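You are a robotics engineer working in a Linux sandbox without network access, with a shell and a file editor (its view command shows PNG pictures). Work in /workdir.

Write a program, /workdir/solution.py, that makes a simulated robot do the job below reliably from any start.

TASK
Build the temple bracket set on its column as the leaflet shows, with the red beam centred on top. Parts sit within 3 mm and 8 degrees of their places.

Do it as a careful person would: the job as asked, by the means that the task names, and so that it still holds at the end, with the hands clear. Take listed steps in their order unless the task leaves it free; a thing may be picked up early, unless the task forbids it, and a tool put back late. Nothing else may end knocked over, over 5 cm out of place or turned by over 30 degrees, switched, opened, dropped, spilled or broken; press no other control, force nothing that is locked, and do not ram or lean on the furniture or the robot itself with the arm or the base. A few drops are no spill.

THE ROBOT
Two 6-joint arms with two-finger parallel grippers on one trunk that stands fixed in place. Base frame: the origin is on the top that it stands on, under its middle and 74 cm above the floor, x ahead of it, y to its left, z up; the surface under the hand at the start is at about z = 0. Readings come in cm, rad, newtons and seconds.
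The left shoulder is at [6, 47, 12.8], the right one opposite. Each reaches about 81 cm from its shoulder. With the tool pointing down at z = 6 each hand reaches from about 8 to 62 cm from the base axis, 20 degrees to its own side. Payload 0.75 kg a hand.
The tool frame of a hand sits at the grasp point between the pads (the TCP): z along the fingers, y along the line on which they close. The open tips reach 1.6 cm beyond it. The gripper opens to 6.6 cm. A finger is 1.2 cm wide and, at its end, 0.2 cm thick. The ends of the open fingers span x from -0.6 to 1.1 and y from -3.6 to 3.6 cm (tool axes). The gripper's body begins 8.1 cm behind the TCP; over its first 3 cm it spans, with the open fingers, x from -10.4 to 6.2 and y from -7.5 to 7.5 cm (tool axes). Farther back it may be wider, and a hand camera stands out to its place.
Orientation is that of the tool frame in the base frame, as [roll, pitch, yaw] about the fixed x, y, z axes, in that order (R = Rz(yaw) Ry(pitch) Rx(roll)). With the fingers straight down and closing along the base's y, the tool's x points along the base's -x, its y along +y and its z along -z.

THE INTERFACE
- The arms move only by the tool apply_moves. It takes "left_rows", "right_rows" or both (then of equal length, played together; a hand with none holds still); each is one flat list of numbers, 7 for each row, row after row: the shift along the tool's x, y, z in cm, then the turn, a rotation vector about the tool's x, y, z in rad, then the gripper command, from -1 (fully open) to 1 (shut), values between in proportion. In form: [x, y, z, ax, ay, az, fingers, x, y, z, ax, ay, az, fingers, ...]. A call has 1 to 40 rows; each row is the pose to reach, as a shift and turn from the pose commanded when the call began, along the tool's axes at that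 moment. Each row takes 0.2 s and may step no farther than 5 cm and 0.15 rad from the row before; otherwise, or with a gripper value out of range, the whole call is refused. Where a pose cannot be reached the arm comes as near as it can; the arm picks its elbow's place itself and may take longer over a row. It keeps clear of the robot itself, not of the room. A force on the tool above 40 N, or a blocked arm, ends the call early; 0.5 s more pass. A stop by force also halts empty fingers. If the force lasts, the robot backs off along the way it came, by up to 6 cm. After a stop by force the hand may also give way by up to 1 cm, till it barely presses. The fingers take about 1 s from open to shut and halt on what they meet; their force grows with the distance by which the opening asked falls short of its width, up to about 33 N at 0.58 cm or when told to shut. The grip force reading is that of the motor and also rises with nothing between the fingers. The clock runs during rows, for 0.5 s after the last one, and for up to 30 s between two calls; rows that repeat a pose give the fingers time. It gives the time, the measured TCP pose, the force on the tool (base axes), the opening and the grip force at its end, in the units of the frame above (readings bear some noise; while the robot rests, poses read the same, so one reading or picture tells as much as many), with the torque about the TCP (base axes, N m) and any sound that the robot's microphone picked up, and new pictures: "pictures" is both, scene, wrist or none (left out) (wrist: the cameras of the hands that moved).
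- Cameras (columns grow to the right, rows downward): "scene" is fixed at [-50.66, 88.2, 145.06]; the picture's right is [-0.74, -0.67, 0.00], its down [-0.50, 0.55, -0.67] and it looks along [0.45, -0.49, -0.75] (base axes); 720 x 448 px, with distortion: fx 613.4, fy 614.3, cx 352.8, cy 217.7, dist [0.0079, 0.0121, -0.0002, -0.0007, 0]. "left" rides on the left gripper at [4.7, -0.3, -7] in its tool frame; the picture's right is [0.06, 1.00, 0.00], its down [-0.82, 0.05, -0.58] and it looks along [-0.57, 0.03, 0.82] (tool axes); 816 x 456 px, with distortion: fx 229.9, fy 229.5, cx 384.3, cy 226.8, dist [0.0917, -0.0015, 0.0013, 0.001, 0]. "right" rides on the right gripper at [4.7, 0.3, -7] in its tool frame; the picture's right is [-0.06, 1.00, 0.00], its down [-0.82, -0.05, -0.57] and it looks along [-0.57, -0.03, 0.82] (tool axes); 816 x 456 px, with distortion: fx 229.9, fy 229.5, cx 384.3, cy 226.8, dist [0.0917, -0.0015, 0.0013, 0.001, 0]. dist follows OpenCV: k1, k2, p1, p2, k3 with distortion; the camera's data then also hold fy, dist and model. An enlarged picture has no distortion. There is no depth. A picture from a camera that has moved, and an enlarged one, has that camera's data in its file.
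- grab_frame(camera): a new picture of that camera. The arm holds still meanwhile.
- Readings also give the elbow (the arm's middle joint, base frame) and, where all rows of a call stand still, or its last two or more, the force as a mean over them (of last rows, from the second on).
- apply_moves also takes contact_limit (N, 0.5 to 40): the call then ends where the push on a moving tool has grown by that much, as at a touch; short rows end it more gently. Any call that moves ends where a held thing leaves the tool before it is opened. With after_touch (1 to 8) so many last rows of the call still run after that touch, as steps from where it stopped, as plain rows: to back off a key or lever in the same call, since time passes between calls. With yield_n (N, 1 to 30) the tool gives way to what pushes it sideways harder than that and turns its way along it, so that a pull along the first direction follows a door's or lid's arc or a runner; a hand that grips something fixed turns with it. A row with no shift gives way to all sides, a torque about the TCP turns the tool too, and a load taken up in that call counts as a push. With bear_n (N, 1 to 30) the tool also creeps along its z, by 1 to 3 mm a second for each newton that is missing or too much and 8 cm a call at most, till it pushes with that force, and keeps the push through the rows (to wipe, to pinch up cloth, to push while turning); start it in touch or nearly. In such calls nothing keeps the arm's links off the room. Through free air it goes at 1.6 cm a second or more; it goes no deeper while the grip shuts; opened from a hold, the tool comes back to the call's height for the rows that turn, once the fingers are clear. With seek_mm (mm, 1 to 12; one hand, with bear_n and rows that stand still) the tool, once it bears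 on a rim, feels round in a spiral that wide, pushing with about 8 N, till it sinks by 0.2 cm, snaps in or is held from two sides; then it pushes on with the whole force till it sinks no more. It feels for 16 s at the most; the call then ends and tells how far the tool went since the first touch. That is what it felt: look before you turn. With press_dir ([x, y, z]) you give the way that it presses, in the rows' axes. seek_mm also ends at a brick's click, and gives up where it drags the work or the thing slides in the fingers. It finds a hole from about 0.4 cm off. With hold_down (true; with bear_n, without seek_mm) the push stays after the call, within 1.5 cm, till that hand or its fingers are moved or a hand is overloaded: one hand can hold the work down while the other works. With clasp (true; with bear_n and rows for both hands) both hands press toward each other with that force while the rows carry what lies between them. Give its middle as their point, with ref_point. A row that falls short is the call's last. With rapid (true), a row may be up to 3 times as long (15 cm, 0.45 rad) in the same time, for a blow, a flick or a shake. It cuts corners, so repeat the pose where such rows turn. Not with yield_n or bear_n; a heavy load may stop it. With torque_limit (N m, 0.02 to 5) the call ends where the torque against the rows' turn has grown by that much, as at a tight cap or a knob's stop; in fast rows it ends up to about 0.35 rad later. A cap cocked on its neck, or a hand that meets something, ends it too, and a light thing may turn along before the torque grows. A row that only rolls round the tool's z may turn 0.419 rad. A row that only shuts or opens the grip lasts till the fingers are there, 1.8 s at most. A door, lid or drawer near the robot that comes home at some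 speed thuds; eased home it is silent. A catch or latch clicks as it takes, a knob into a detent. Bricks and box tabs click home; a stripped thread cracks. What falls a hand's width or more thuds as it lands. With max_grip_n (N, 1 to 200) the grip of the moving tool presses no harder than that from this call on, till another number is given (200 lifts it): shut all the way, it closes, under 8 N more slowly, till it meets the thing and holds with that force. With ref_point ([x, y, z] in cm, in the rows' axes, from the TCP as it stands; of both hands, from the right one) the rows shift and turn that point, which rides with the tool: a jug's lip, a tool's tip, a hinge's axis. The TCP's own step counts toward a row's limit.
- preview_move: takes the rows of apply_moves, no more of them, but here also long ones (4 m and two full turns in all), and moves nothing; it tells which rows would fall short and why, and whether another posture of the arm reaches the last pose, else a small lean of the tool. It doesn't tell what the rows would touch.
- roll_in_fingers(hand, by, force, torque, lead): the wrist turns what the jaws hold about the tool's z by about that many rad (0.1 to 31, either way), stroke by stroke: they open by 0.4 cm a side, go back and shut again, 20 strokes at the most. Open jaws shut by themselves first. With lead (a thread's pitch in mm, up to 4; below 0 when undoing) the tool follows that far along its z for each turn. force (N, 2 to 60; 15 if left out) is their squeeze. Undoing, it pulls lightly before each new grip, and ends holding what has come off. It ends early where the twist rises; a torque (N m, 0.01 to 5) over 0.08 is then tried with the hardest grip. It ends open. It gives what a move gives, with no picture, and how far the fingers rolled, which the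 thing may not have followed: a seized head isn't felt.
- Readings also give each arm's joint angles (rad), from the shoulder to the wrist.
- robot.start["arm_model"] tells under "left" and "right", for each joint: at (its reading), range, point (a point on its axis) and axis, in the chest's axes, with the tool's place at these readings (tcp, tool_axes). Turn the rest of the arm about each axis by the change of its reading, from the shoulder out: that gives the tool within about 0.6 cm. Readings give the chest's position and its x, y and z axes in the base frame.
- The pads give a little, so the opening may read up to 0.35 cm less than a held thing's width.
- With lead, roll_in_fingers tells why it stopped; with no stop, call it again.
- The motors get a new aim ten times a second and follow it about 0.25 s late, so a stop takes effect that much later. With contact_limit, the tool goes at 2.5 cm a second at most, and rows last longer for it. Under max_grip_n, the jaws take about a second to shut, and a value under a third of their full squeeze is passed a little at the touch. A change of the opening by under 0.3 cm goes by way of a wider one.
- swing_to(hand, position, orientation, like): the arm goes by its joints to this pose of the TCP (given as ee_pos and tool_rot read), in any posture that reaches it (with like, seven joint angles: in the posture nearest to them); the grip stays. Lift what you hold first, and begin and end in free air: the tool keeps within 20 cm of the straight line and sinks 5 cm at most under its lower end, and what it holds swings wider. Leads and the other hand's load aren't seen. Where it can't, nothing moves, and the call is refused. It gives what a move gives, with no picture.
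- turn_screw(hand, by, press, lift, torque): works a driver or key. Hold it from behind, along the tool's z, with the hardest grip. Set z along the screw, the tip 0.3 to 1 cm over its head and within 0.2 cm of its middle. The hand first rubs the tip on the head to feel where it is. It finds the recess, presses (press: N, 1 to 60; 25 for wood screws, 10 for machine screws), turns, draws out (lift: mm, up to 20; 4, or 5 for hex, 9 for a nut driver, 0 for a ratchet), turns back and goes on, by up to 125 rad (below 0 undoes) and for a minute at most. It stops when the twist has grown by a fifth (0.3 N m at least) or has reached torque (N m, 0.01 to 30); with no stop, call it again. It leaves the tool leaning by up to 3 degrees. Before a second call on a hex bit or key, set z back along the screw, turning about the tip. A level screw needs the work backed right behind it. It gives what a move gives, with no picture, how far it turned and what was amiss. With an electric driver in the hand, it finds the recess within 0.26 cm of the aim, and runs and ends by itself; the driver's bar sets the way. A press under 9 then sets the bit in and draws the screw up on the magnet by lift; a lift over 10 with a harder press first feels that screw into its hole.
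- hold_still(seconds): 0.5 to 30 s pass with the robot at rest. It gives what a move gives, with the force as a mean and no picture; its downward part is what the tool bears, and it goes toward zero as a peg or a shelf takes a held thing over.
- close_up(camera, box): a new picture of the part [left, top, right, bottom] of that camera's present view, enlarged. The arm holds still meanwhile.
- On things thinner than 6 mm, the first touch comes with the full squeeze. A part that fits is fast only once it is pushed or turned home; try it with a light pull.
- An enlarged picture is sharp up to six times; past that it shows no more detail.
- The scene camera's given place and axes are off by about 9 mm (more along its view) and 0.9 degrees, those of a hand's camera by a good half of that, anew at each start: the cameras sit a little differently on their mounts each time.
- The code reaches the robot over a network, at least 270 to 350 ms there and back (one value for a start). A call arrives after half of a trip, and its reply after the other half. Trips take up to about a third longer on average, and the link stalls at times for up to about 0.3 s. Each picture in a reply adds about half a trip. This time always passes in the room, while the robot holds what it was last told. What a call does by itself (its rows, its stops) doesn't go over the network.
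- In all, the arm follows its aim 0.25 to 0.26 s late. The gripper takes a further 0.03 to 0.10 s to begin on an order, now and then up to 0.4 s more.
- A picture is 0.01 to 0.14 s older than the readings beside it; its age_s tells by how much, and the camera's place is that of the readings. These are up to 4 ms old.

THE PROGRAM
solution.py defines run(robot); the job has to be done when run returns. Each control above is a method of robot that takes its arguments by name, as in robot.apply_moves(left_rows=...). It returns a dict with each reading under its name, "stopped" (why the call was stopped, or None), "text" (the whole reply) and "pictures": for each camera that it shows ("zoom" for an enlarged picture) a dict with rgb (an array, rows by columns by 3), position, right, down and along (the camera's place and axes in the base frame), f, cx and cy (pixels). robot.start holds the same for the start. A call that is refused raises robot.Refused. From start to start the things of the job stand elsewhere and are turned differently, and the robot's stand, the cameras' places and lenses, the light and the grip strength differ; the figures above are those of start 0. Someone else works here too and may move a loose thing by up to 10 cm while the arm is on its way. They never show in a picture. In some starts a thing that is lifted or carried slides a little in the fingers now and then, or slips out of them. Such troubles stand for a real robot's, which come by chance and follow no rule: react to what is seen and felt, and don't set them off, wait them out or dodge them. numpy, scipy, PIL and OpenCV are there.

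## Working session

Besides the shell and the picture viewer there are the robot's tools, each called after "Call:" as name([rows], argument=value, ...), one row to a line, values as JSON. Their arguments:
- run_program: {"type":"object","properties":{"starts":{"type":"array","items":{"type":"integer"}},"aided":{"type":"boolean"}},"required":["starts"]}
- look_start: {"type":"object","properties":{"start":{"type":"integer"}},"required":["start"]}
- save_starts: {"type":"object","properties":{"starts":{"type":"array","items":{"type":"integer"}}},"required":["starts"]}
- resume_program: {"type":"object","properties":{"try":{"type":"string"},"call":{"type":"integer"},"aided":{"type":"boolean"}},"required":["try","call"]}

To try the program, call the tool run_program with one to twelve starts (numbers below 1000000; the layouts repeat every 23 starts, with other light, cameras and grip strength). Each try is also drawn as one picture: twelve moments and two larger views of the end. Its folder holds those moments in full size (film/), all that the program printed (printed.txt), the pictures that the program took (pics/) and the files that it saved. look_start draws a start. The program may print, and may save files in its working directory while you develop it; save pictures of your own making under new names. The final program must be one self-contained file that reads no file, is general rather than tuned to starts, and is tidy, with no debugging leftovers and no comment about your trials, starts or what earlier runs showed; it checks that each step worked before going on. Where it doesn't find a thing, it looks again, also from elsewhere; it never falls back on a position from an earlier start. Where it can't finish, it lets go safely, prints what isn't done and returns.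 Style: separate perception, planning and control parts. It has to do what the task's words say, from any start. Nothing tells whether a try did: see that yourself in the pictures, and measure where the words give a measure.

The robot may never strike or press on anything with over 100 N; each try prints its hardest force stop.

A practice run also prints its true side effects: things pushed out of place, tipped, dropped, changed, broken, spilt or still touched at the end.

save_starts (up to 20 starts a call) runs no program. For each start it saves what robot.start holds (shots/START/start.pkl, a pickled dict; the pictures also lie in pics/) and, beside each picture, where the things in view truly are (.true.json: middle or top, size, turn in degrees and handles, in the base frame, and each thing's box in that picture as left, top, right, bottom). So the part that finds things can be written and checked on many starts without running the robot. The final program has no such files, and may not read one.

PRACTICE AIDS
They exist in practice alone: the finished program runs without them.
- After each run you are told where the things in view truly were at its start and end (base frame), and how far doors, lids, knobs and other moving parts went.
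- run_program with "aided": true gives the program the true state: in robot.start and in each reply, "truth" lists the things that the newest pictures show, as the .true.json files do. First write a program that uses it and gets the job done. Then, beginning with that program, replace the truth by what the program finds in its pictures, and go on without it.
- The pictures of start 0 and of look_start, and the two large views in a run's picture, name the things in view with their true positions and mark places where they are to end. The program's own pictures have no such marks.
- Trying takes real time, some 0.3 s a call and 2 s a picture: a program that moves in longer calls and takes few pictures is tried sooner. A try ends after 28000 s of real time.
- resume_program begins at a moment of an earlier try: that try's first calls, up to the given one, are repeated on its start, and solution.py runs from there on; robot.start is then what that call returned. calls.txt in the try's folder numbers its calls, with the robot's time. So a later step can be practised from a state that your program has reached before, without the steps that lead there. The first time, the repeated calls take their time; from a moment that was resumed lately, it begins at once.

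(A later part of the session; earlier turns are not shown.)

View /workdir/v/scenes0.png

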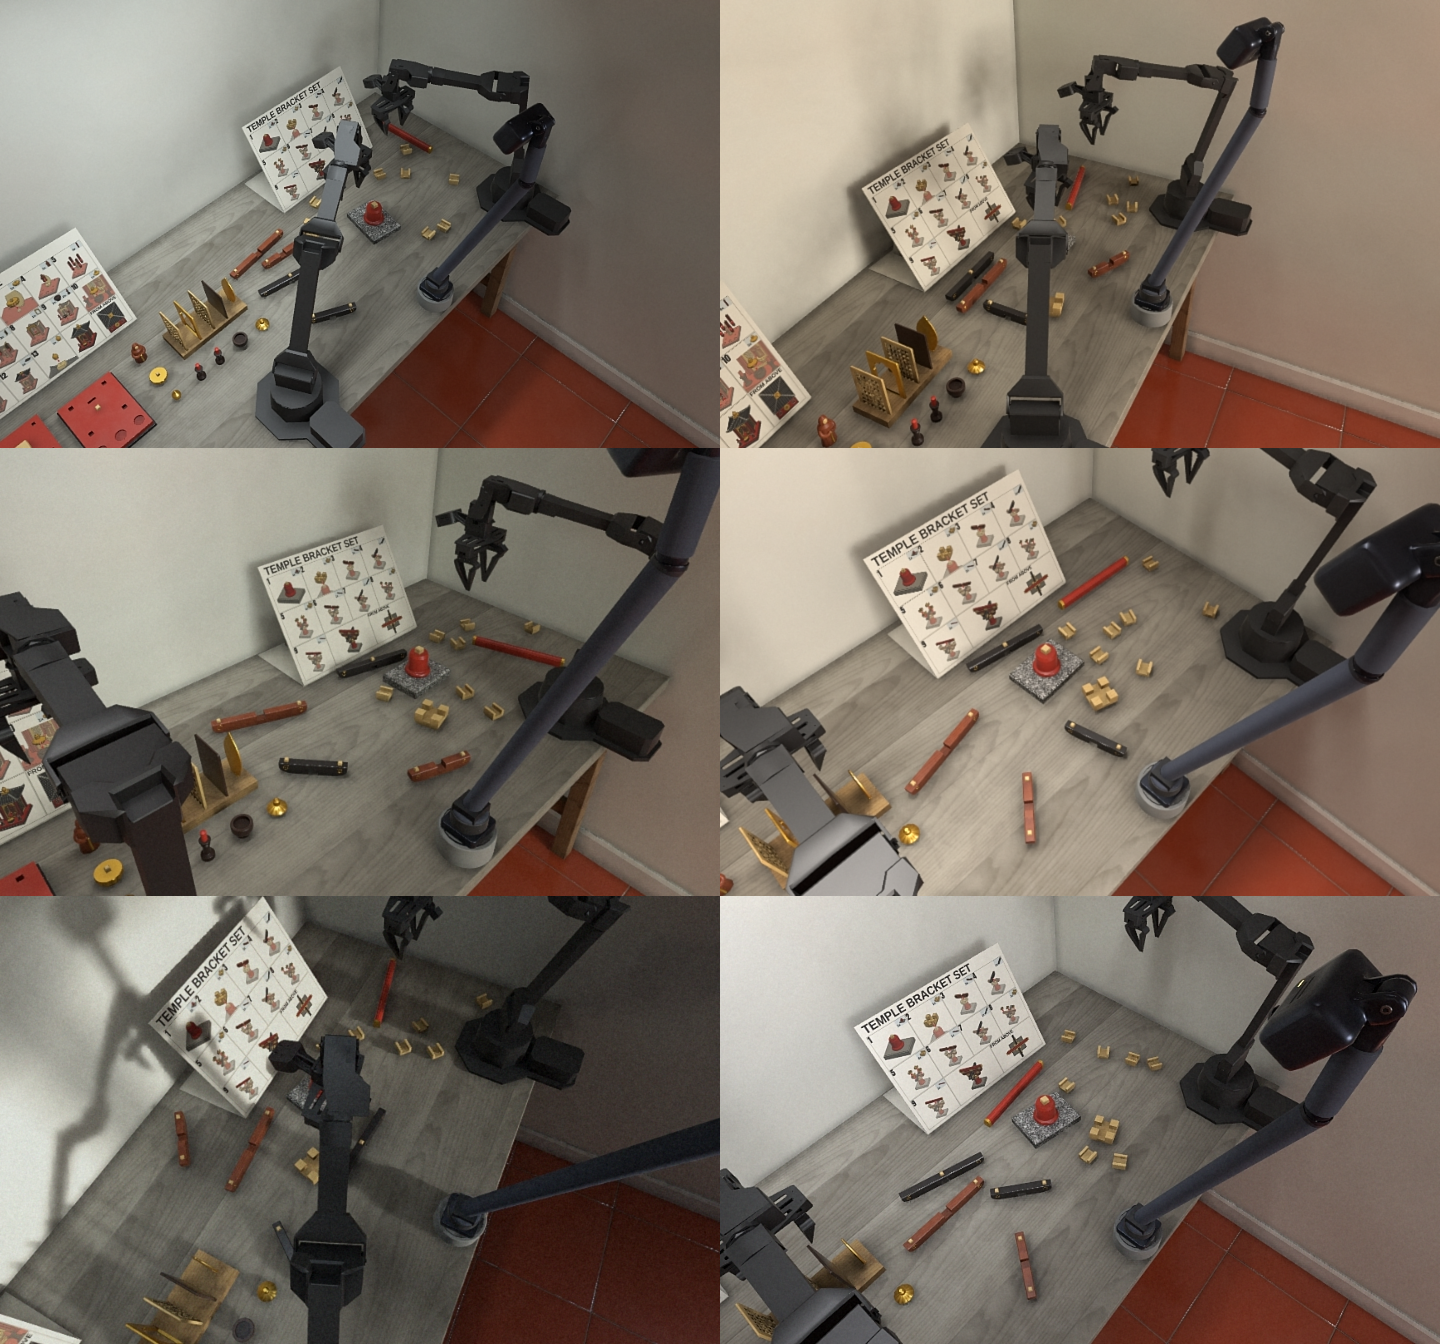

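View /workdir/v/scenes6.png

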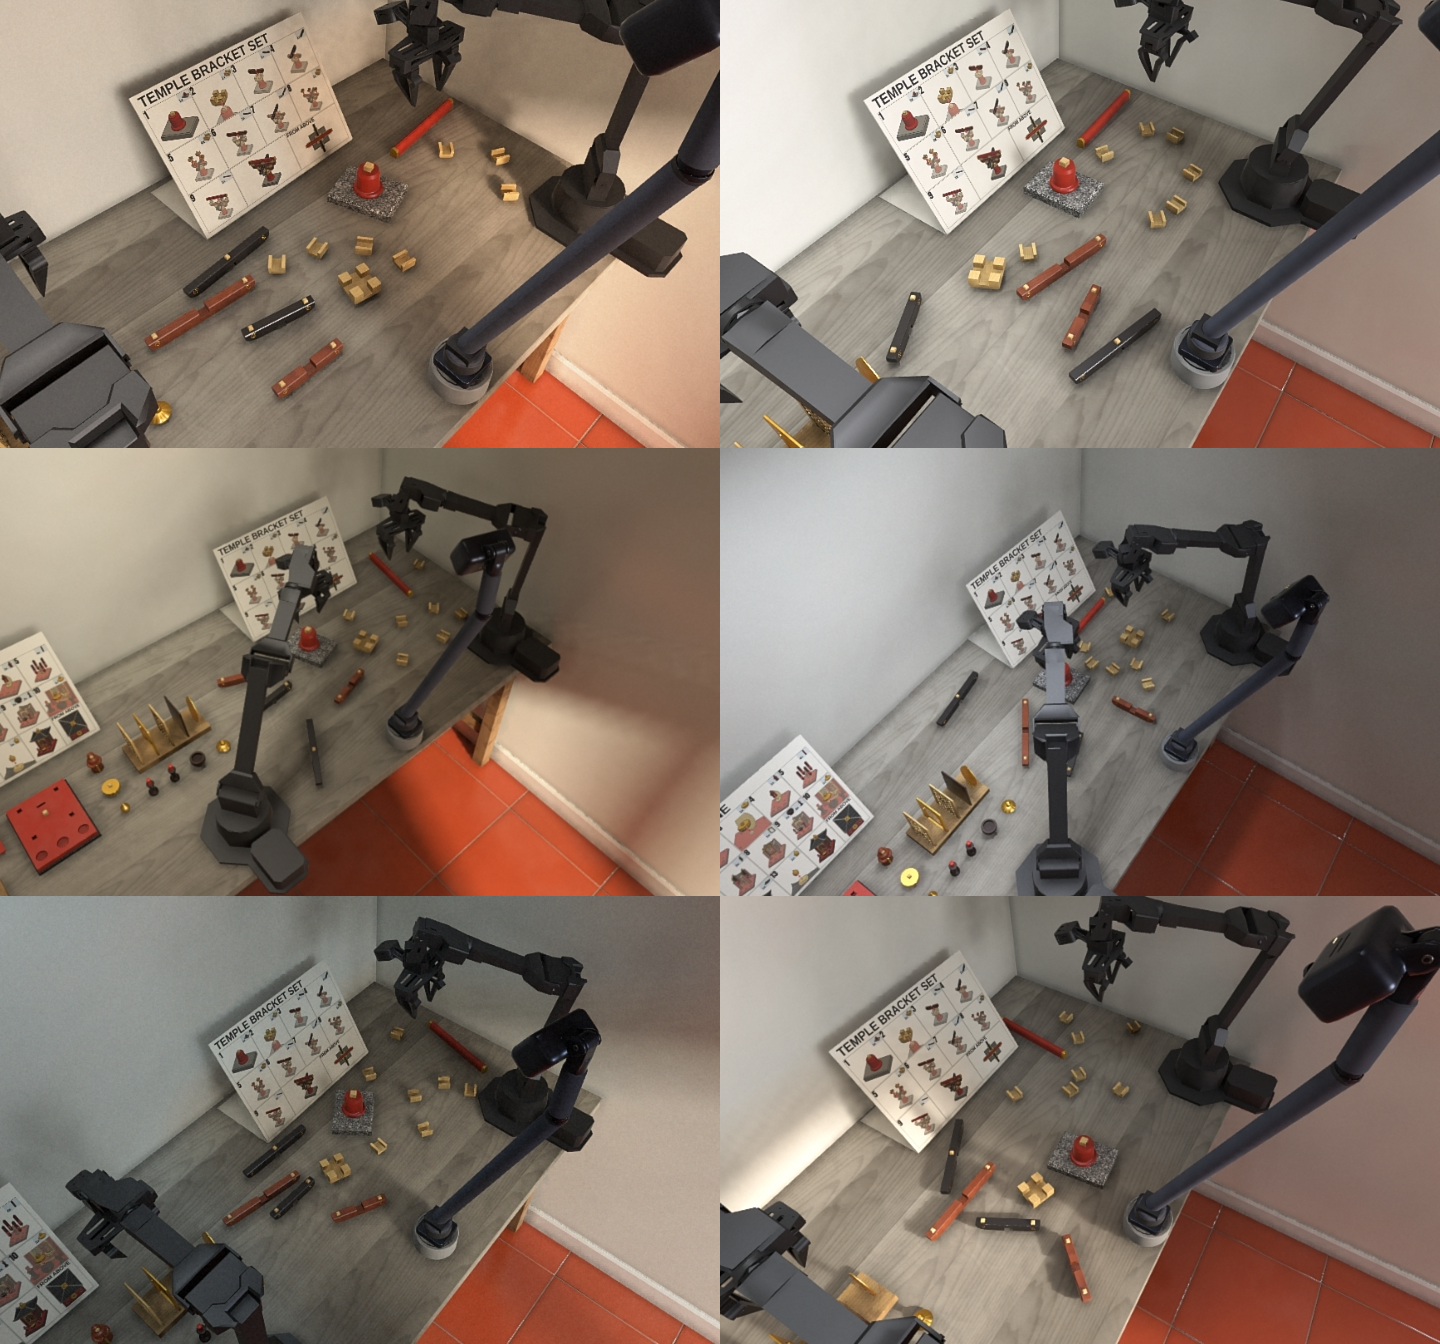

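```bash
cd /workdir && cat > plot_layouts.py <<'E'
import json,cv2,numpy as np
def load(s):
    T=[]
    for c in ('scene','left','right'):
        for x in json.load(open(f'shots/{s}/pics/000_{c}.true.json'))['things']:
            if not any(y['name']==x['name'] and y['centre']==x['centre'] for y in T): T.append(x)
    return T
if __name__=='__main__':
  ims=[]
  for s in range(24):
    T=load(s%23)
    S=2.6
    im=np.full((int(90*S),int(150*S),3),255,np.uint8)
    P=lambda x,y:(int((60-y)*S),int((80-x)*S))
    for x in T:
        c=x['centre'];a=np.radians(x['yaw']);l,w,_=x['size']
        R=np.array([[np.cos(a),-np.sin(a)],[np.sin(a),np.cos(a)]])
        pts=np.array([P(*(R@np.array([i*l/2,j*w/2])+c[:2])) for i,j in((1,1),(1,-1),(-1,-1),(-1,1))])
        n=x['name']
        col=(0,0,255) if 'eave' in n else (40,70,160) if 'reddish' in n else (0,0,0) if 'black' in n else (0,160,200) if 'block' in n else (100,100,100) if 'column' in n else (255,180,180)
        cv2.fillPoly(im,[pts],col)
    for y in(47,-47): cv2.circle(im,P(6,y),int(9*S),(0,0,0),1); cv2.circle(im,P(6,y),int(58*S),(0,200,0),1)
    cv2.circle(im,P(0,0),int(4*S),(0,0,0),1)
    cv2.putText(im,str(s)+' n=%d'%sum('small' in x['name'] for x in T),(5,15),0,0.5,(0,0,0));cv2.rectangle(im,(0,0),(im.shape[1]-1,im.shape[0]-1),(0,0,0))
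    ims.append(im)
    print(s,[(x['centre'][:2],x['yaw']) for x in T if x['name'] in('stone-footed column','leaflet')], set((x['name'],tuple(x['size'])) for x in T if 'arm' in x['name'] or 'beam' in x['name'])==set((x['name'],tuple(x['size'])) for x in load(0) if 'arm' in x['name'] or 'beam' in x['name']))
  cv2.imwrite('v/layouts.png',np.vstack([np.hstack(ims[i:i+4]) for i in range(0,24,4)]))
E
python3 plot_layouts.py
```

```text
0 [([30.9, -8.9], -11.0), ([63.7, -13.5], -89.0)] True
1 [([34.7, -11.5], -91.0), ([62.7, -2.8], -93.0)] True
2 [([38.2, -31.9], 92.0)] True
3 [([37.1, -4.9], -86.0)] True
4 [([40.2, -15.6], -106.0)] True
5 [([35.3, -10.7], -102.0)] True
6 [([40.1, -18.7], 20.0)] True
7 [([42.7, -20.9], -177.0)] True
8 [([41.3, -0.2], -158.0), ([64.2, -10.0], -90.0)] True
9 [([40.5, -1.3], 6.0), ([64.1, -18.1], -93.0)] True
10 [([38.3, -16.5], -54.0)] True
11 [([19.6, -7.1], 7.0)] True
12 [([27.2, -3.2], 173.0)] True
13 [([18.1, -8.0], -27.0)] True
14 [([31.3, -14.4], -133.0)] True
15 [([34.6, -6.8], -66.0), ([63.4, -6.6], -90.0)] True
16 [([32.9, -10.7], -84.0)] True
17 [([31.9, -6.3], -33.0)] True
18 [([41.4, -18.6], -93.0)] True
19 [([37.7, -17.3], 81.0)] True
20 [([31.7, -11.8], -20.0)] True
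21 [([40.9, -9.6], 79.0)] True
22 [([44.8, -10.2], -82.0)] True
23 [([30.9, -8.9], -11.0), ([63.7, -13.5], -89.0)] True
```

View /workdir/v/layouts.png

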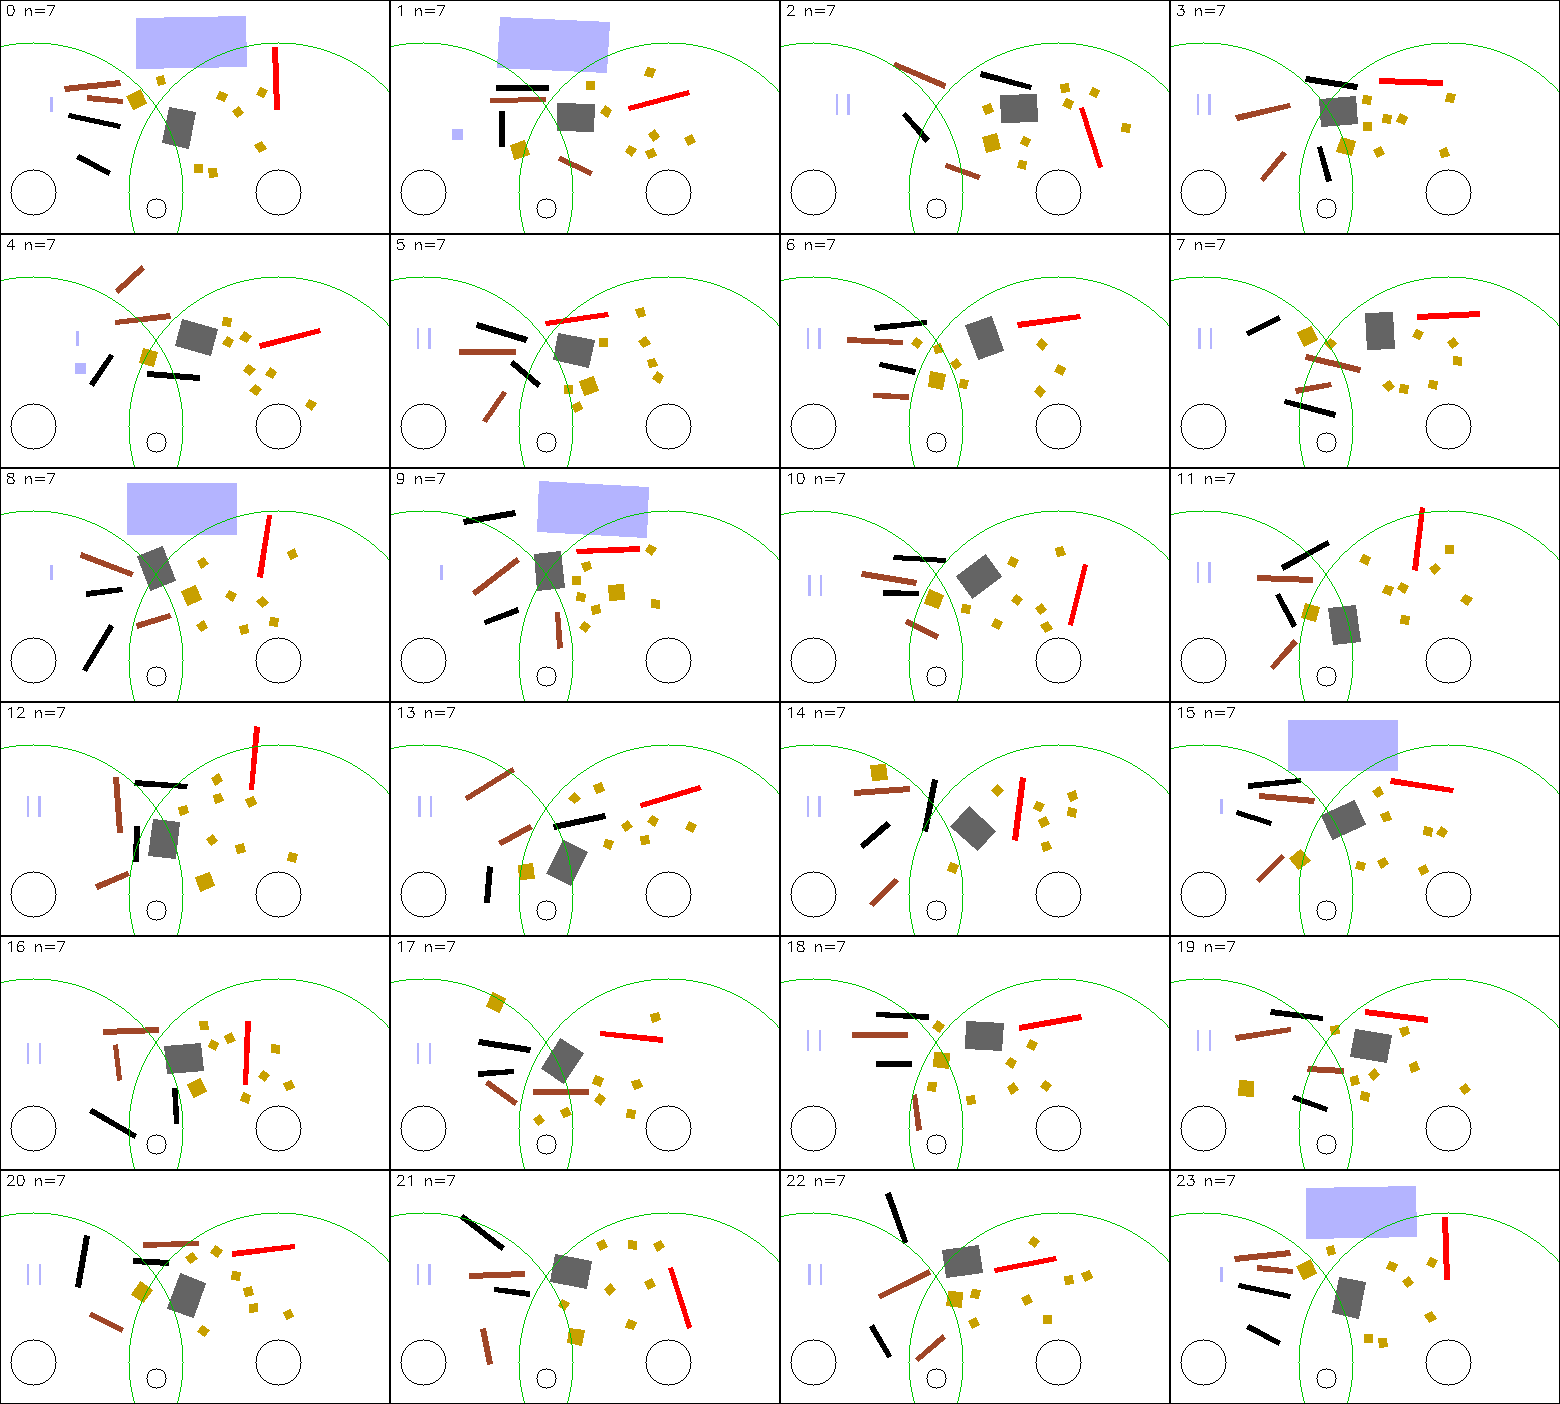

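```bash
cd /workdir && cat > solution.py <<'E'
import numpy as np, cv2, pickle
def run(robot):
    print(robot.start.get('truth'))
    print([m for m in dir(robot) if not m.startswith('_')])
    for box in ([125,10,385,240],[130,60,260,170],[220,20,350,130],[170,130,300,240],[255,70,385,180],[320,150,420,220],[320,225,430,310],[140,220,320,360],[230,280,360,400],[380,90,520,210]):
        r=robot.close_up(camera='scene',box=box)
        print({k:(v if k!='rgb' else v.shape) for k,v in r['pictures']['zoom'].items()})
    print(r['text'], r.keys())
E
```

```text
(no output)
```

Call:
run_program(starts=[6], aided=true)

```text
start 6: the program ran to its end; ended at 5 s after 10 calls; force stops 0; side effects: none; picture: runs/003_start6/film.png
truly, at the start (base frame, cm): stone-footed column middle [40.1, -18.7, 4.5], turned 20.0 degrees; large bearing block middle [23.7, -0.3, 1.8], turned -101.0 degrees; short reddish arm middle [17.6, 17.3, 1.6], turned -92.0 degrees; short black arm middle [28.4, 14.7, 1.6], turned -102.0 degrees; long reddish arm middle [38.8, 23.5, 1.6], turned 87.0 degrees; long black arm middle [44.9, 13.6, 1.6], turned -84.0 degrees; small bearing block middle [38.1, 7.3, 1.2], turned -42.0 degrees; small bearing block middle [35.8, -0.8, 1.2], turned -73.0 degrees; small bearing block middle [30.0, -7.7, 1.2], turned -142.0 degrees; small bearing block middle [22.2, -10.6, 1.2], turned 82.0 degrees; small bearing block middle [37.5, -40.8, 1.2], turned 137.0 degrees; small bearing block middle [27.7, -47.8, 1.2], turned -117.0 degrees; small bearing block middle [19.4, -40.1, 1.2], turned 48.0 degrees; eave beam middle [46.6, -43.4, 1.2], turned -82.0 degrees; plain panel middle [39.8, 44.8, 6.5], turned 0.0 degrees; lattice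 panel middle [39.8, 49.2, 6.5], turned 0.0 degrees
truly, at the end (base frame, cm): stone-footed column middle [40.1, -18.7, 4.5], turned 20.0 degrees; large bearing block middle [23.7, -0.3, 1.8], turned -101.0 degrees; short reddish arm middle [17.6, 17.3, 1.6], turned -92.0 degrees; short black arm middle [28.4, 14.7, 1.6], turned -102.0 degrees; long reddish arm middle [38.8, 23.5, 1.6], turned 87.0 degrees; long black arm middle [44.9, 13.6, 1.6], turned -84.0 degrees; small bearing block middle [38.1, 7.3, 1.2], turned -42.0 degrees; small bearing block middle [35.8, -0.8, 1.2], turned -73.0 degrees; small bearing block middle [30.0, -7.7, 1.2], turned -142.0 degrees; small bearing block middle [22.2, -10.6, 1.2], turned 82.0 degrees; small bearing block middle [37.5, -40.8, 1.2], turned 137.0 degrees; small bearing block middle [27.7, -47.8, 1.2], turned -117.0 degrees; small bearing block middle [19.4, -40.1, 1.2], turned 48.0 degrees; eave beam middle [46.6, -43.4, 1.2], turned -82.0 degrees; plain panel middle [39.8, 44.8, 6.5], turned 0.0 degrees; lattice panel middle [39.8, 49.2, 6.5], turned 0.0 degrees
2, 'age_s': 0.033, 'rgb': (450, 720, 3)}
{'position': array([-23.38,  46.42,  93.09]), 'right': array([-0.6902, -0.7236,  0.    ]), 'down': array([-0.5353,  0.5106, -0.6729]), 'along': array([ 0.4869, -0.4645, -0.7397]), 'f': 2514.1, 'cx': 1005.3, 'cy': 644.7, 'age_s': 0.02, 'rgb': (450, 720, 3)}
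{'position': array([-23.38,  46.42,  93.09]), 'right': array([-0.6902, -0.7236,  0.    ]), 'down': array([-0.5353,  0.5106, -0.6729]), 'along': array([ 0.4869, -0.4645, -0.7397]), 'f': 2516.0, 'cx': 637.6, 'cy': 808.8, 'age_s': 0.026, 'rgb': (450, 720, 3)}
{'position': array([-23.38,  46.42,  93.09]), 'right': array([-0.6902, -0.7236,  0.    ]), 'down': array([-0.5353,  0.5106, -0.6729]), 'along': array([ 0.4869, -0.4645, -0.7397]), 'f': 2514.1, 'cx': 842.0, 'cy': 358.8, 'age_s': 0.032, 'rgb': (450, 720, 3)}
{'position': array([-23.38,  46.42,  93.09]), 'right': array([-0.6902, -0.7236,  0.    ]), 'down': array([-0.5353,  0.5106, -0.6729]), 'along': array([ 0.4869, -0.4645, -0.7397]), 'f': 2516.0, 'cx': 494.4, 'cy': 604.3, 'age_s': 0.018, 'rgb': (450, 720, 3)}
{'position': array([-23.38,  46.42,  93.09]), 'right': array([-0.6902, -0.7236,  0.    ]), 'down': array([-0.5353,  0.5106, -0.6729]), 'along': array([ 0.4869, -0.4645, -0.7397]), 'f': 3948.6, 'cx': 249.2, 'cy': 435.0, 'age_s': 0.014, 'rgb': (450, 720, 3)}
{'position': array([-23.38,  46.42,  93.09]), 'right': array([-0.6902, -0.7236,  0.    ]), 'down': array([-0.5353,  0.5106, -0.6729]), 'along': array([ 0.4869, -0.4645, -0.7397]), 'f': 3253.8, 'cx': 242.0, 'cy': -38.8, 'age_s': 0.017, 'rgb': (450, 720, 3)}
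{'position': array([-23.38,  46.42,  93.09]), 'right': array([-0.6902, -0.7236,  0.    ]), 'down': array([-0.5353,  0.5106, -0.6729]), 'along': array([ 0.4869, -0.4645, -0.7397]), 'f': 1975.5, 'cx': 754.6, 'cy': -7.6, 'age_s': 0.027, 'rgb': (450, 720, 3)}
{'position': array([-23.38,  46.42,  93.09]), 'right': array([-0.6902, -0.7236,  0.    ]), 'down': array([-0.5353,  0.5106, -0.6729]), 'along': array([ 0.4869, -0.4645, -0.7397]), 'f': 2305.2, 'cx': 576.9, 'cy': -233.9, 'age_s': 0.036, 'rgb': (450, 720, 3)}
{'position': array([-23.38,  46.42,  93.09]), 'right': array([-0.6902, -0.7236,  0.    ]), 'down': array([-0.5353,  0.5106, -0.6729]), 'along': array([ 0.4869, -0.4645, -0.7397]), 'f': 2305.2, 'cx': -5.3, 'cy': 478.9, 'age_s': 0.032, 'rgb': (450, 720, 3)}
3.76 times; it has an f, cx and cy of its own dict_keys(['stopped', 'text', '3.76 times; it has an f, cx and cy of its own', 'truth', 'pictures'])
```

```bash
cd /workdir && ls -R runs/003_start6; head -c 3500 runs/003_start6/printed.txt; cat runs/003_start6/calls.txt; cat > mont.py <<'E'
import sys,cv2,numpy as np
def mont(files,out,cols=2,w=None):
    ims=[cv2.imread(f) if isinstance(f,str) else f for f in files]
    if w: ims=[cv2.resize(i,(w,int(i.shape[0]*w/i.shape[1])),interpolation=cv2.INTER_AREA) for i in ims]
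    H=max(i.shape[0] for i in ims);W=max(i.shape[1] for i in ims)
    rows=(len(ims)+cols-1)//cols
    M=np.zeros((rows*H,cols*W,3),np.uint8)
    for k,i in enumerate(ims):
        i=i.copy()
        if isinstance(files[k],str): cv2.putText(i,files[k].split('/')[-1][:-4],(3,14),0,0.5,(0,255,0),1)
        M[k//cols*H:k//cols*H+i.shape[0],k%cols*W:k%cols*W+i.shape[1]]=i
    cv2.imwrite(out,M)
if __name__=='__main__':
    mont(sys.argv[4:],sys.argv[1],int(sys.argv[2]),int(sys.argv[3]) or None)
E
python3 mont.py v/a.png 2 0 $(ls runs/003_start6/pics/*zoom*.png | sed -n 2,5p);python3 mont.py v/b.png 2 0 $(ls runs/003_start6/pics/*zoom*.png | sed -n 6,10p)
```

```text
runs/003_start6:
calls.txt
film
film.png
pics
printed.txt
solution.py

runs/003_start6/film:
00_0s.png
01_0s.png
02_0s.png
03_0s.png
04_0s.png
05_0s.png
06_5s.png
07_5s.png
08_5s.png
09_5s.png
10_5s.png
11_5s.png

runs/003_start6/pics:
000_left.json
000_left.png
000_right.json
000_right.png
000_scene.json
000_scene.png
001_zoom.json
001_zoom.png
002_zoom.json
002_zoom.png
003_zoom.json
003_zoom.png
004_zoom.json
004_zoom.png
005_zoom.json
005_zoom.png
006_zoom.json
006_zoom.png
007_zoom.json
007_zoom.png
008_zoom.json
008_zoom.png
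009_zoom.json
009_zoom.png
010_zoom.json
010_zoom.png
[{'name': 'stone-footed column', 'centre': [40.1, -18.7, 4.5], 'size': [14.0, 10.4, 9.0], 'yaw': 20.0, 'tilt': 0, 'foot_top_z': [0.0, 9.0]}, {'name': 'large bearing block', 'centre': [23.7, -0.3, 1.8], 'size': [5.7, 5.7, 3.5], 'yaw': -101.0, 'tilt': 0, 'foot_top_z': [0.0, 3.5]}, {'name': 'short reddish arm', 'centre': [17.6, 17.3, 1.6], 'size': [13.6, 1.8, 3.2], 'yaw': -92.0, 'tilt': 0, 'foot_top_z': [0.0, 3.3]}, {'name': 'short black arm', 'centre': [28.4, 14.7, 1.6], 'size': [13.6, 1.8, 3.2], 'yaw': -102.0, 'tilt': 0, 'foot_top_z': [0.0, 3.3]}, {'name': 'long reddish arm', 'centre': [38.8, 23.5, 1.6], 'size': [21.2, 1.8, 3.2], 'yaw': 87.0, 'tilt': 0, 'foot_top_z': [0.0, 3.3]}, {'name': 'long black arm', 'centre': [44.9, 13.6, 1.6], 'size': [20.0, 1.8, 3.2], 'yaw': -84.0, 'tilt': 0, 'foot_top_z': [0.0, 3.3]}, {'name': 'small bearing block', 'centre': [38.1, 7.3, 1.2], 'size': [3.1, 3.1, 2.3], 'yaw': -42.0, 'tilt': 0, 'foot_top_z': [0.0, 2.3]}, {'name': 'small bearing block', 'centre': [35.8, -0.8, 1.2], 'size': [3.1, 3.1, 2.3], 'yaw': -73.0, 'tilt': 0, 'foot_top_z': [0.0, 2.3]}, {'name': 'small bearing block', 'centre': [30.0, -7.7, 1.2], 'size': [3.1, 3.1, 2.3], 'yaw': -142.0, 'tilt': 0, 'foot_top_z': [0.0, 2.3]}, {'name': 'small bearing block', 'centre': [22.2, -10.6, 1.2], 'size': [3.1, 3.1, 2.3], 'yaw': 82.0, 'tilt': 0, 'foot_top_z': [0.0, 2.3]}, {'name': 'small bearing block', 'centre': [37.5, -40.8, 1.2], 'size': [3.1, 3.1, 2.3], 'yaw': 137.0, 'tilt': 0, 'foot_top_z': [0.0, 2.3]}, {'name': 'small bearing block', 'centre': [27.7, -47.8, 1.2], 'size': [3.1, 3.1, 2.3], 'yaw': -117.0, 'tilt': 0, 'foot_top_z': [0.0, 2.3]}, {'name': 'small bearing block', 'centre': [19.4, -40.1, 1.2], 'size': [3.1, 3.1, 2.3], 'yaw':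 48.0, 'tilt': 0, 'foot_top_z': [0.0, 2.3]}, {'name': 'eave beam', 'centre': [46.6, -43.4, 1.2], 'size': [24.0, 1.8, 2.4], 'yaw': -82.0, 'tilt': 0, 'foot_top_z': [0.0, 2.4]}, {'name': 'plain panel', 'centre': [39.8, 44.8, 6.5], 'size': [7.9, 0.5, 11.8], 'yaw': 0.0, 'tilt': 1, 'foot_top_z': [0.6, 12.4]}, {'name': 'lattice panel', 'centre': [39.8, 49.2, 6.5], 'size': [7.9, 0.5, 11.8], 'yaw': 0.0, 'tilt': 1, 'foot_top_z': [0.6, 12.4]}]
['Refused', 'start']
{'position': array([-23.38,  46.42,  93.09]), 'right': array([-0.6902, -0.7236,  0.    ]), 'down': array([-0.5353,  0.5106, -0.6729]), 'along': array([ 0.4869, -0.4645, -0.7397]), 'f': 1203.0, 'cx': 551.2, 'cy': 406.2, 'age_s': 0.033, 'rgb': (450, 720, 3)}
{'position': array([-23.38,  46.42,  93.09]), 'right': array([-0.6902, -0.7236,  0.    ]), 'down': array([-0.5353,  0.5106, -0.6729]), 'along': array([ 0.4869, -0.4645, -0.7397]), 'f': 2514.1, 'cx': 1005.3, 'cy': 644.7, 'age_s': 0.02, 'rgb': (450, 720, 3)}
{'position': array([-23.38,  46.42,  93.09]), 'right': array([-0.6902, -0.7236,  0.    ]), 'down': array([-0.5353,  0.5106, -0.6729]), 'along': array([ 0.4869, -0.4645, -0.7397]), 'f': 2516.0, 'cx': 637.6, 'cy': 808.8, 'age_s': 0.026, 'rgb': (450, 720, 3)}
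{'position': array([-23.38,  46.42,  93.09]), 'right': array([-0.6902, -0.7236,  0.    ]), 'down': array([-0.5353,  0.5106, -0.6729]), 'along': array([ 0.4869, -0.4645, -0.7397]), 'f': 2514.1, 'cx': 842.0, 'cy': 358.8, 'age_s': 0.032, 'rgb': (450, 720, 3)}
{'position': array([-23.38,  46.42,  93.09]), 'right': array([-0.6902, -0.7236,  0.    ]), 'down': array([-0.5353,  0.5106, -0.6729]), 'along': array([ 0.4869, -0.4645, -0.7397]), 'f': 2516.0, 'cx': 494.4, 'cy': 604.3, 'age_s': 0.018, 'rgb': (450, 720, 3)}
{'position'1 0.2 s close_up
2 0.7 s close_up
3 1.3 s close_up
4 1.8 s close_up
5 2.3 s close_up
6 2.9 s close_up
7 3.4 s close_up
8 4.0 s close_up
9 4.5 s close_up
10 5.0 s close_up
```

View /workdir/v/a.png

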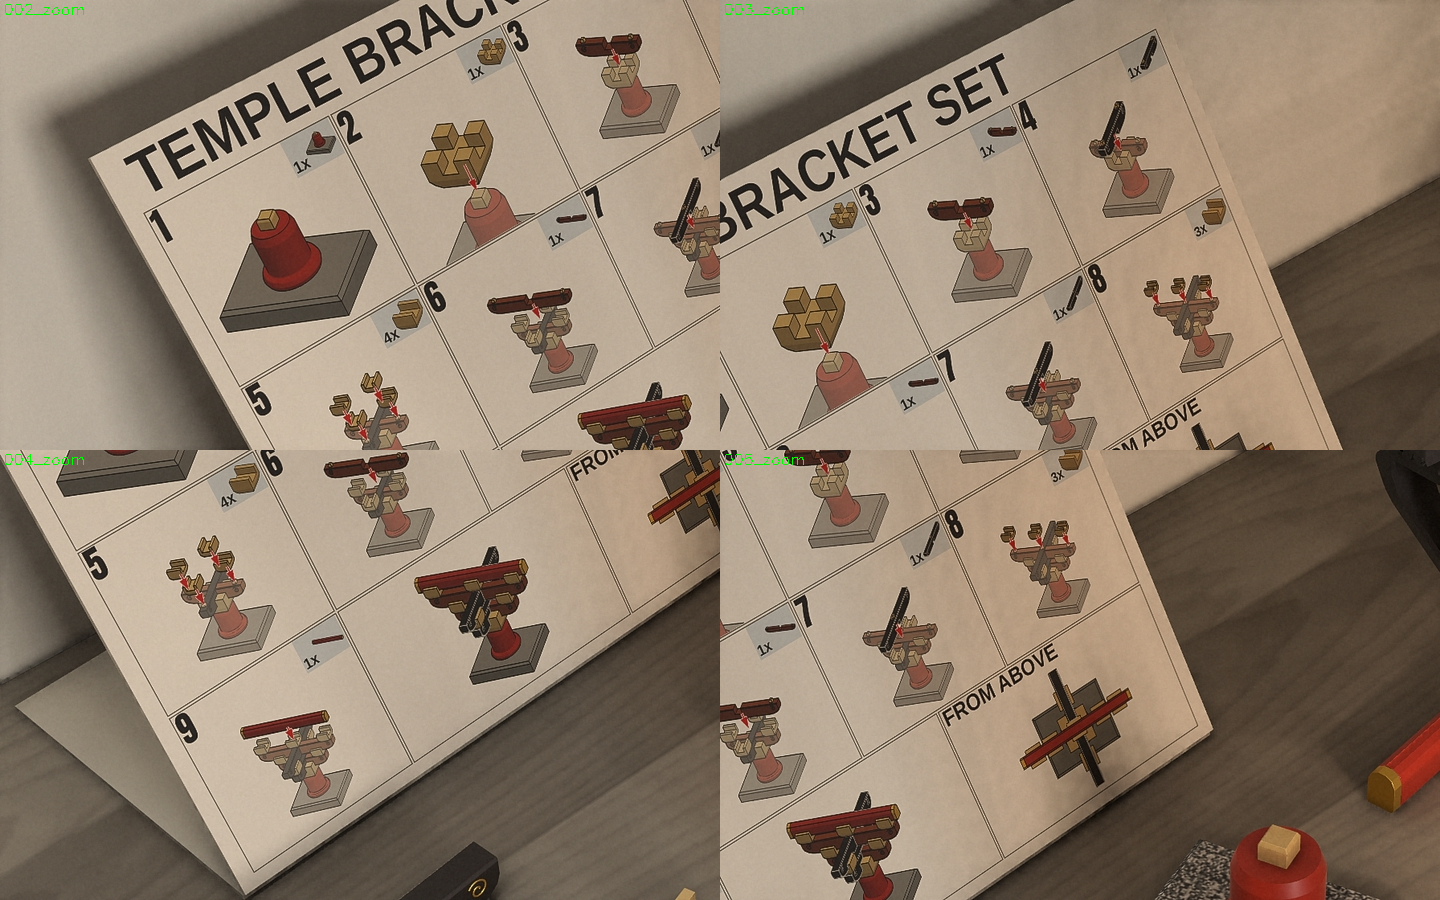

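View /workdir/v/b.png

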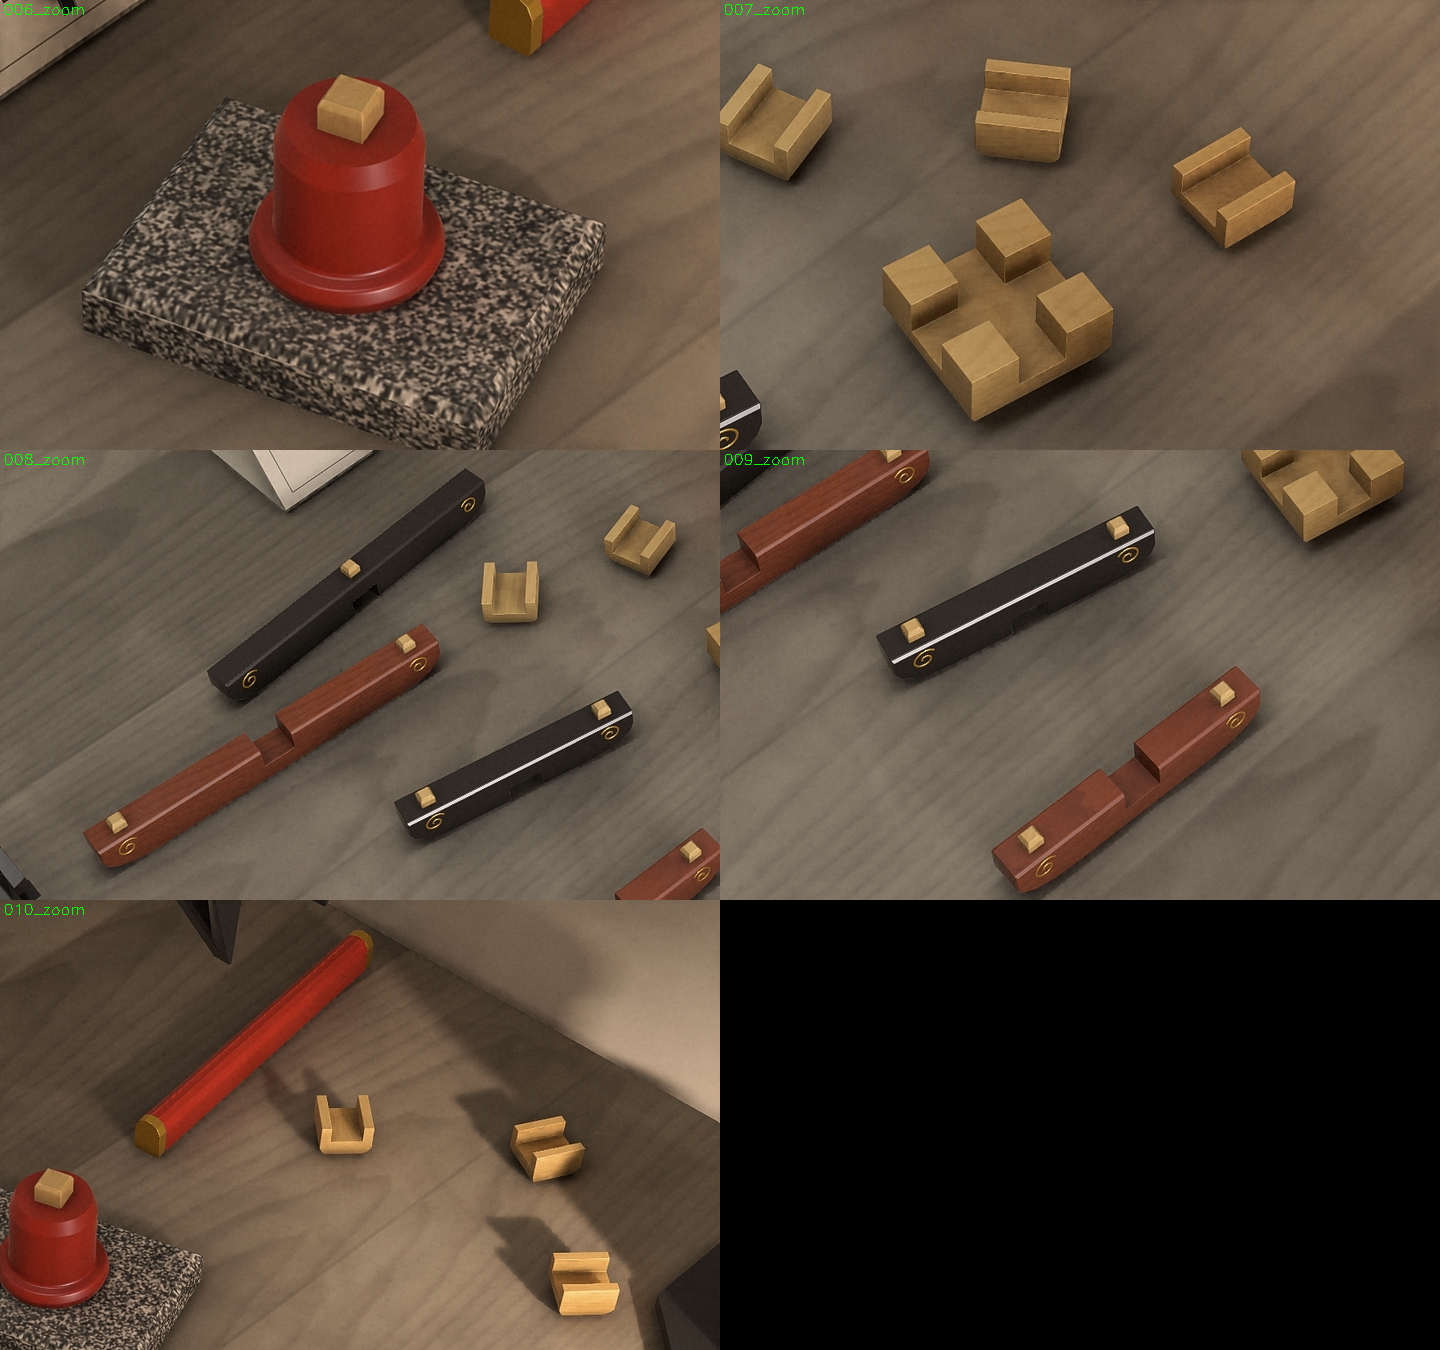

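```bash
mkdir -p /workdir/src /workdir/exp && cd /workdir && cat > exp/base.py <<'E'
import numpy as np, cv2, pickle, time, os
from scipy.spatial.transform import Rotation as Rot
def rot(v): return cv2.Rodrigues(np.asarray(v,float))[0]
def rotvec(R): return Rot.from_matrix(R).as_rotvec()
def pose(R=None,p=(0,0,0)):
    T=np.eye(4)
    if R is not None: T[:3,:3]=R
    T[:3,3]=p
    return T
def inv(T): return pose(T[:3,:3].T,-T[:3,:3].T@T[:3,3])
def Rz(a): return rot([0,0,a])
def Ry(a): return rot([0,a,0])
def Rx(a): return rot([a,0,0])
DOWN=np.diag([-1.,1,-1])
UP,FORE,HAND,BEND=30.585,30.0,19.97,0.196
def fk(q,side):
    s=np.array([6,47 if side=='left' else -47,12.8])
    R=Rz(q[0])@Ry(q[1]); e=s+R@Ry(BEND)@[0,0,UP]
    R=R@Ry(q[2]); w=e+R@[0,0,FORE]
    R=R@Rz(q[3])@Ry(q[4])@Rz(q[5])
    return pose(R,w+R@[0,0,HAND])
def ik(T,side):
    s=np.array([6,47 if side=='left' else -47,12.8])
    w=T[:3,3]-T[:3,2]*HAND-s
    d=np.linalg.norm(w)
    if d>UP+FORE-1e-6: return None
    q0=np.arctan2(w[1],w[0]); a=np.arctan2(np.hypot(w[0],w[1]),w[2])
    b=np.arccos((UP**2+d*d-FORE**2)/(2*UP*d)); c=np.arccos((UP**2+FORE**2-d*d)/(2*UP*FORE))
    q1=a-b-BEND; q2=np.pi-c+BEND
    R=(Rz(q0)@Ry(q1+q2)).T@T[:3,:3]
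    q4=np.arccos(np.clip(R[2,2],-1,1)); q3=np.arctan2(R[1,2],R[0,2]); q5=np.arctan2(R[2,1],-R[2,0])
    return np.array([q0,q1,q2,q3,q4,q5])
def readpose(r,side): return pose(Rot.from_euler('xyz',r[side+'_tool_rot']).as_matrix(),r[side+'_ee_pos'])
def readq(r,side):
    q=np.array(r[side+'_joint angles'])[[0,1,3,4,5,6]]
    return q*([-1,1,1,-1,1,-1] if side=='left' else 1)
LOG=[]
class Arm:
    def __init__(s,robot,side):
        s.robot=robot;s.side=side;s.cmd=readpose(robot.start,side);s.T=s.cmd.copy();s.grip=-1.;s.r=robot.start
    def rows(s,poses,grips=None,tag='',**kw):
        rows=[]
        for i,P in enumerate(poses):
            D=inv(s.cmd)@P
            rows+=[*map(float,D[:3,3]),*map(float,rotvec(D[:3,:3])),float(s.grip if grips is None else grips[i])]
        r=s.robot.apply_moves(**{s.side+'_rows':rows},**kw)
        if grips is not None: s.grip=grips[-1]
        s.cmd=poses[-1].copy();s.T=readpose(r,s.side);s.r=r
        LOG.append(dict(side=s.side,tag=tag,cmd=s.cmd.copy(),T=s.T.copy(),r={k:v for k,v in r.items() if k!='pictures'}))
        if r['stopped']: print('STOP',r['text']); s.cmd=s.T.copy()
        return r
    def go(s,T,v=3.,w=0.13,hold=0,**kw):
        d=T[:3,3]-s.cmd[:3,3]; rv=rotvec(T[:3,:3]@s.cmd[:3,:3].T)
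        n=max(1,int(np.ceil(max(np.linalg.norm(d)/v,np.linalg.norm(rv)/w))))
        P=[pose(rot(rv*i/n)@s.cmd[:3,:3],s.cmd[:3,3]+d*i/n) for i in range(1,n+1)]+[T]*hold
        for k in range(0,len(P),40): r=s.rows(P[k:k+40],**kw)
        return r
    def fingers(s,width,n=1,**kw):
        return s.rows([s.cmd]*n,[1-2*width/6.6]*n,**kw)
PICS=[]
def zoom(robot,cam,box,tag=''):
    r=robot.close_up(camera=cam,box=[float(b) for b in box]);p=r['pictures']['zoom'];p['cam']=cam;p['tag']=tag;p['nlog']=len(LOG);p['truth']=r.get('truth');PICS.append({k:v for k,v in p.items() if k!='rgb'});return p
def frame(robot,cam,tag=''):
    r=robot.grab_frame(camera=cam);p=r['pictures'][cam];p['cam']=cam;p['tag']=tag;p['nlog']=len(LOG);p['truth']=r.get('truth');PICS.append({k:v for k,v in p.items() if k!='rgb'});return p
def campose(p): return pose(np.array([p['right'],p['down'],p['along']]).T,p['position'])
def project(p,X,C=None):
    C=campose(p) if C is None else C
    Xc=(np.atleast_2d(X)-C[:3,3])@C[:3,:3]
    K=np.array([[p['f'],0,p['cx']],[0,p.get('fy',p['f']),p['cy']],[0,0,1.]])
    return cv2.projectPoints(Xc,np.zeros(3),np.zeros(3),K,np.array(p.get('dist',np.zeros(5)),float))[0][:,0]
def zoom_at(robot,cam,X,k,arms=None,tag=''):
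    p=robot.start['pictures'][cam];C=campose(p)
    if cam!='scene': C=arms[cam].T@inv(readpose(robot.start,cam))@C
    u=project(p,np.array(X,float),C)[0];H,W=p['rgb'].shape[:2];w=W/k/2;h=H/k/2
    u=np.clip(u,[w,h],[W-w,H-h])
    return zoom(robot,cam,[u[0]-w,u[1]-h,u[0]+w,u[1]+h],tag)
def save(): pickle.dump(dict(log=LOG,pics=PICS),open('data.pkl','wb'))
E
cat > exp/e1.py <<'E'
def run(robot):
    t0=time.time()
    print(os.cpu_count())
    A=Arm(robot,'right')
    print(np.round(fk(readq(robot.start,'right'),'right')-A.T,3))
    T0=pose(Rz(0.7)@DOWN,[36,-12,16])
    r=A.go(T0,tag='go');print(r['text'])
    for i in range(3): A.rows([T0]*3,tag='hold')
    q0=ik(T0,'right')
    for j in range(6):
        step=0.004 if j<3 else 0.01
        for k in [1,2,3,4,5,6,7,6,5,4,3,2,1,0,-1,-2,-3,-4,-3,-2,-1,0]:
            q=q0.copy();q[j]+=k*step
            A.rows([fk(q,'right')],tag=f'j{j}')
    print(time.time()-t0)
    for p in ([30,-40,10],[45,-30,10],[40,-5,10],[25,0,10],[20,-20,20],[36,-12,16]):
        A.go(pose(Rz(0.7)@DOWN,p),tag='far');A.rows([A.cmd]*3,tag='hold')
    save()
    print(time.time()-t0)
E
cat exp/base.py exp/e1.py > solution.py
```

```text
(no output)
```

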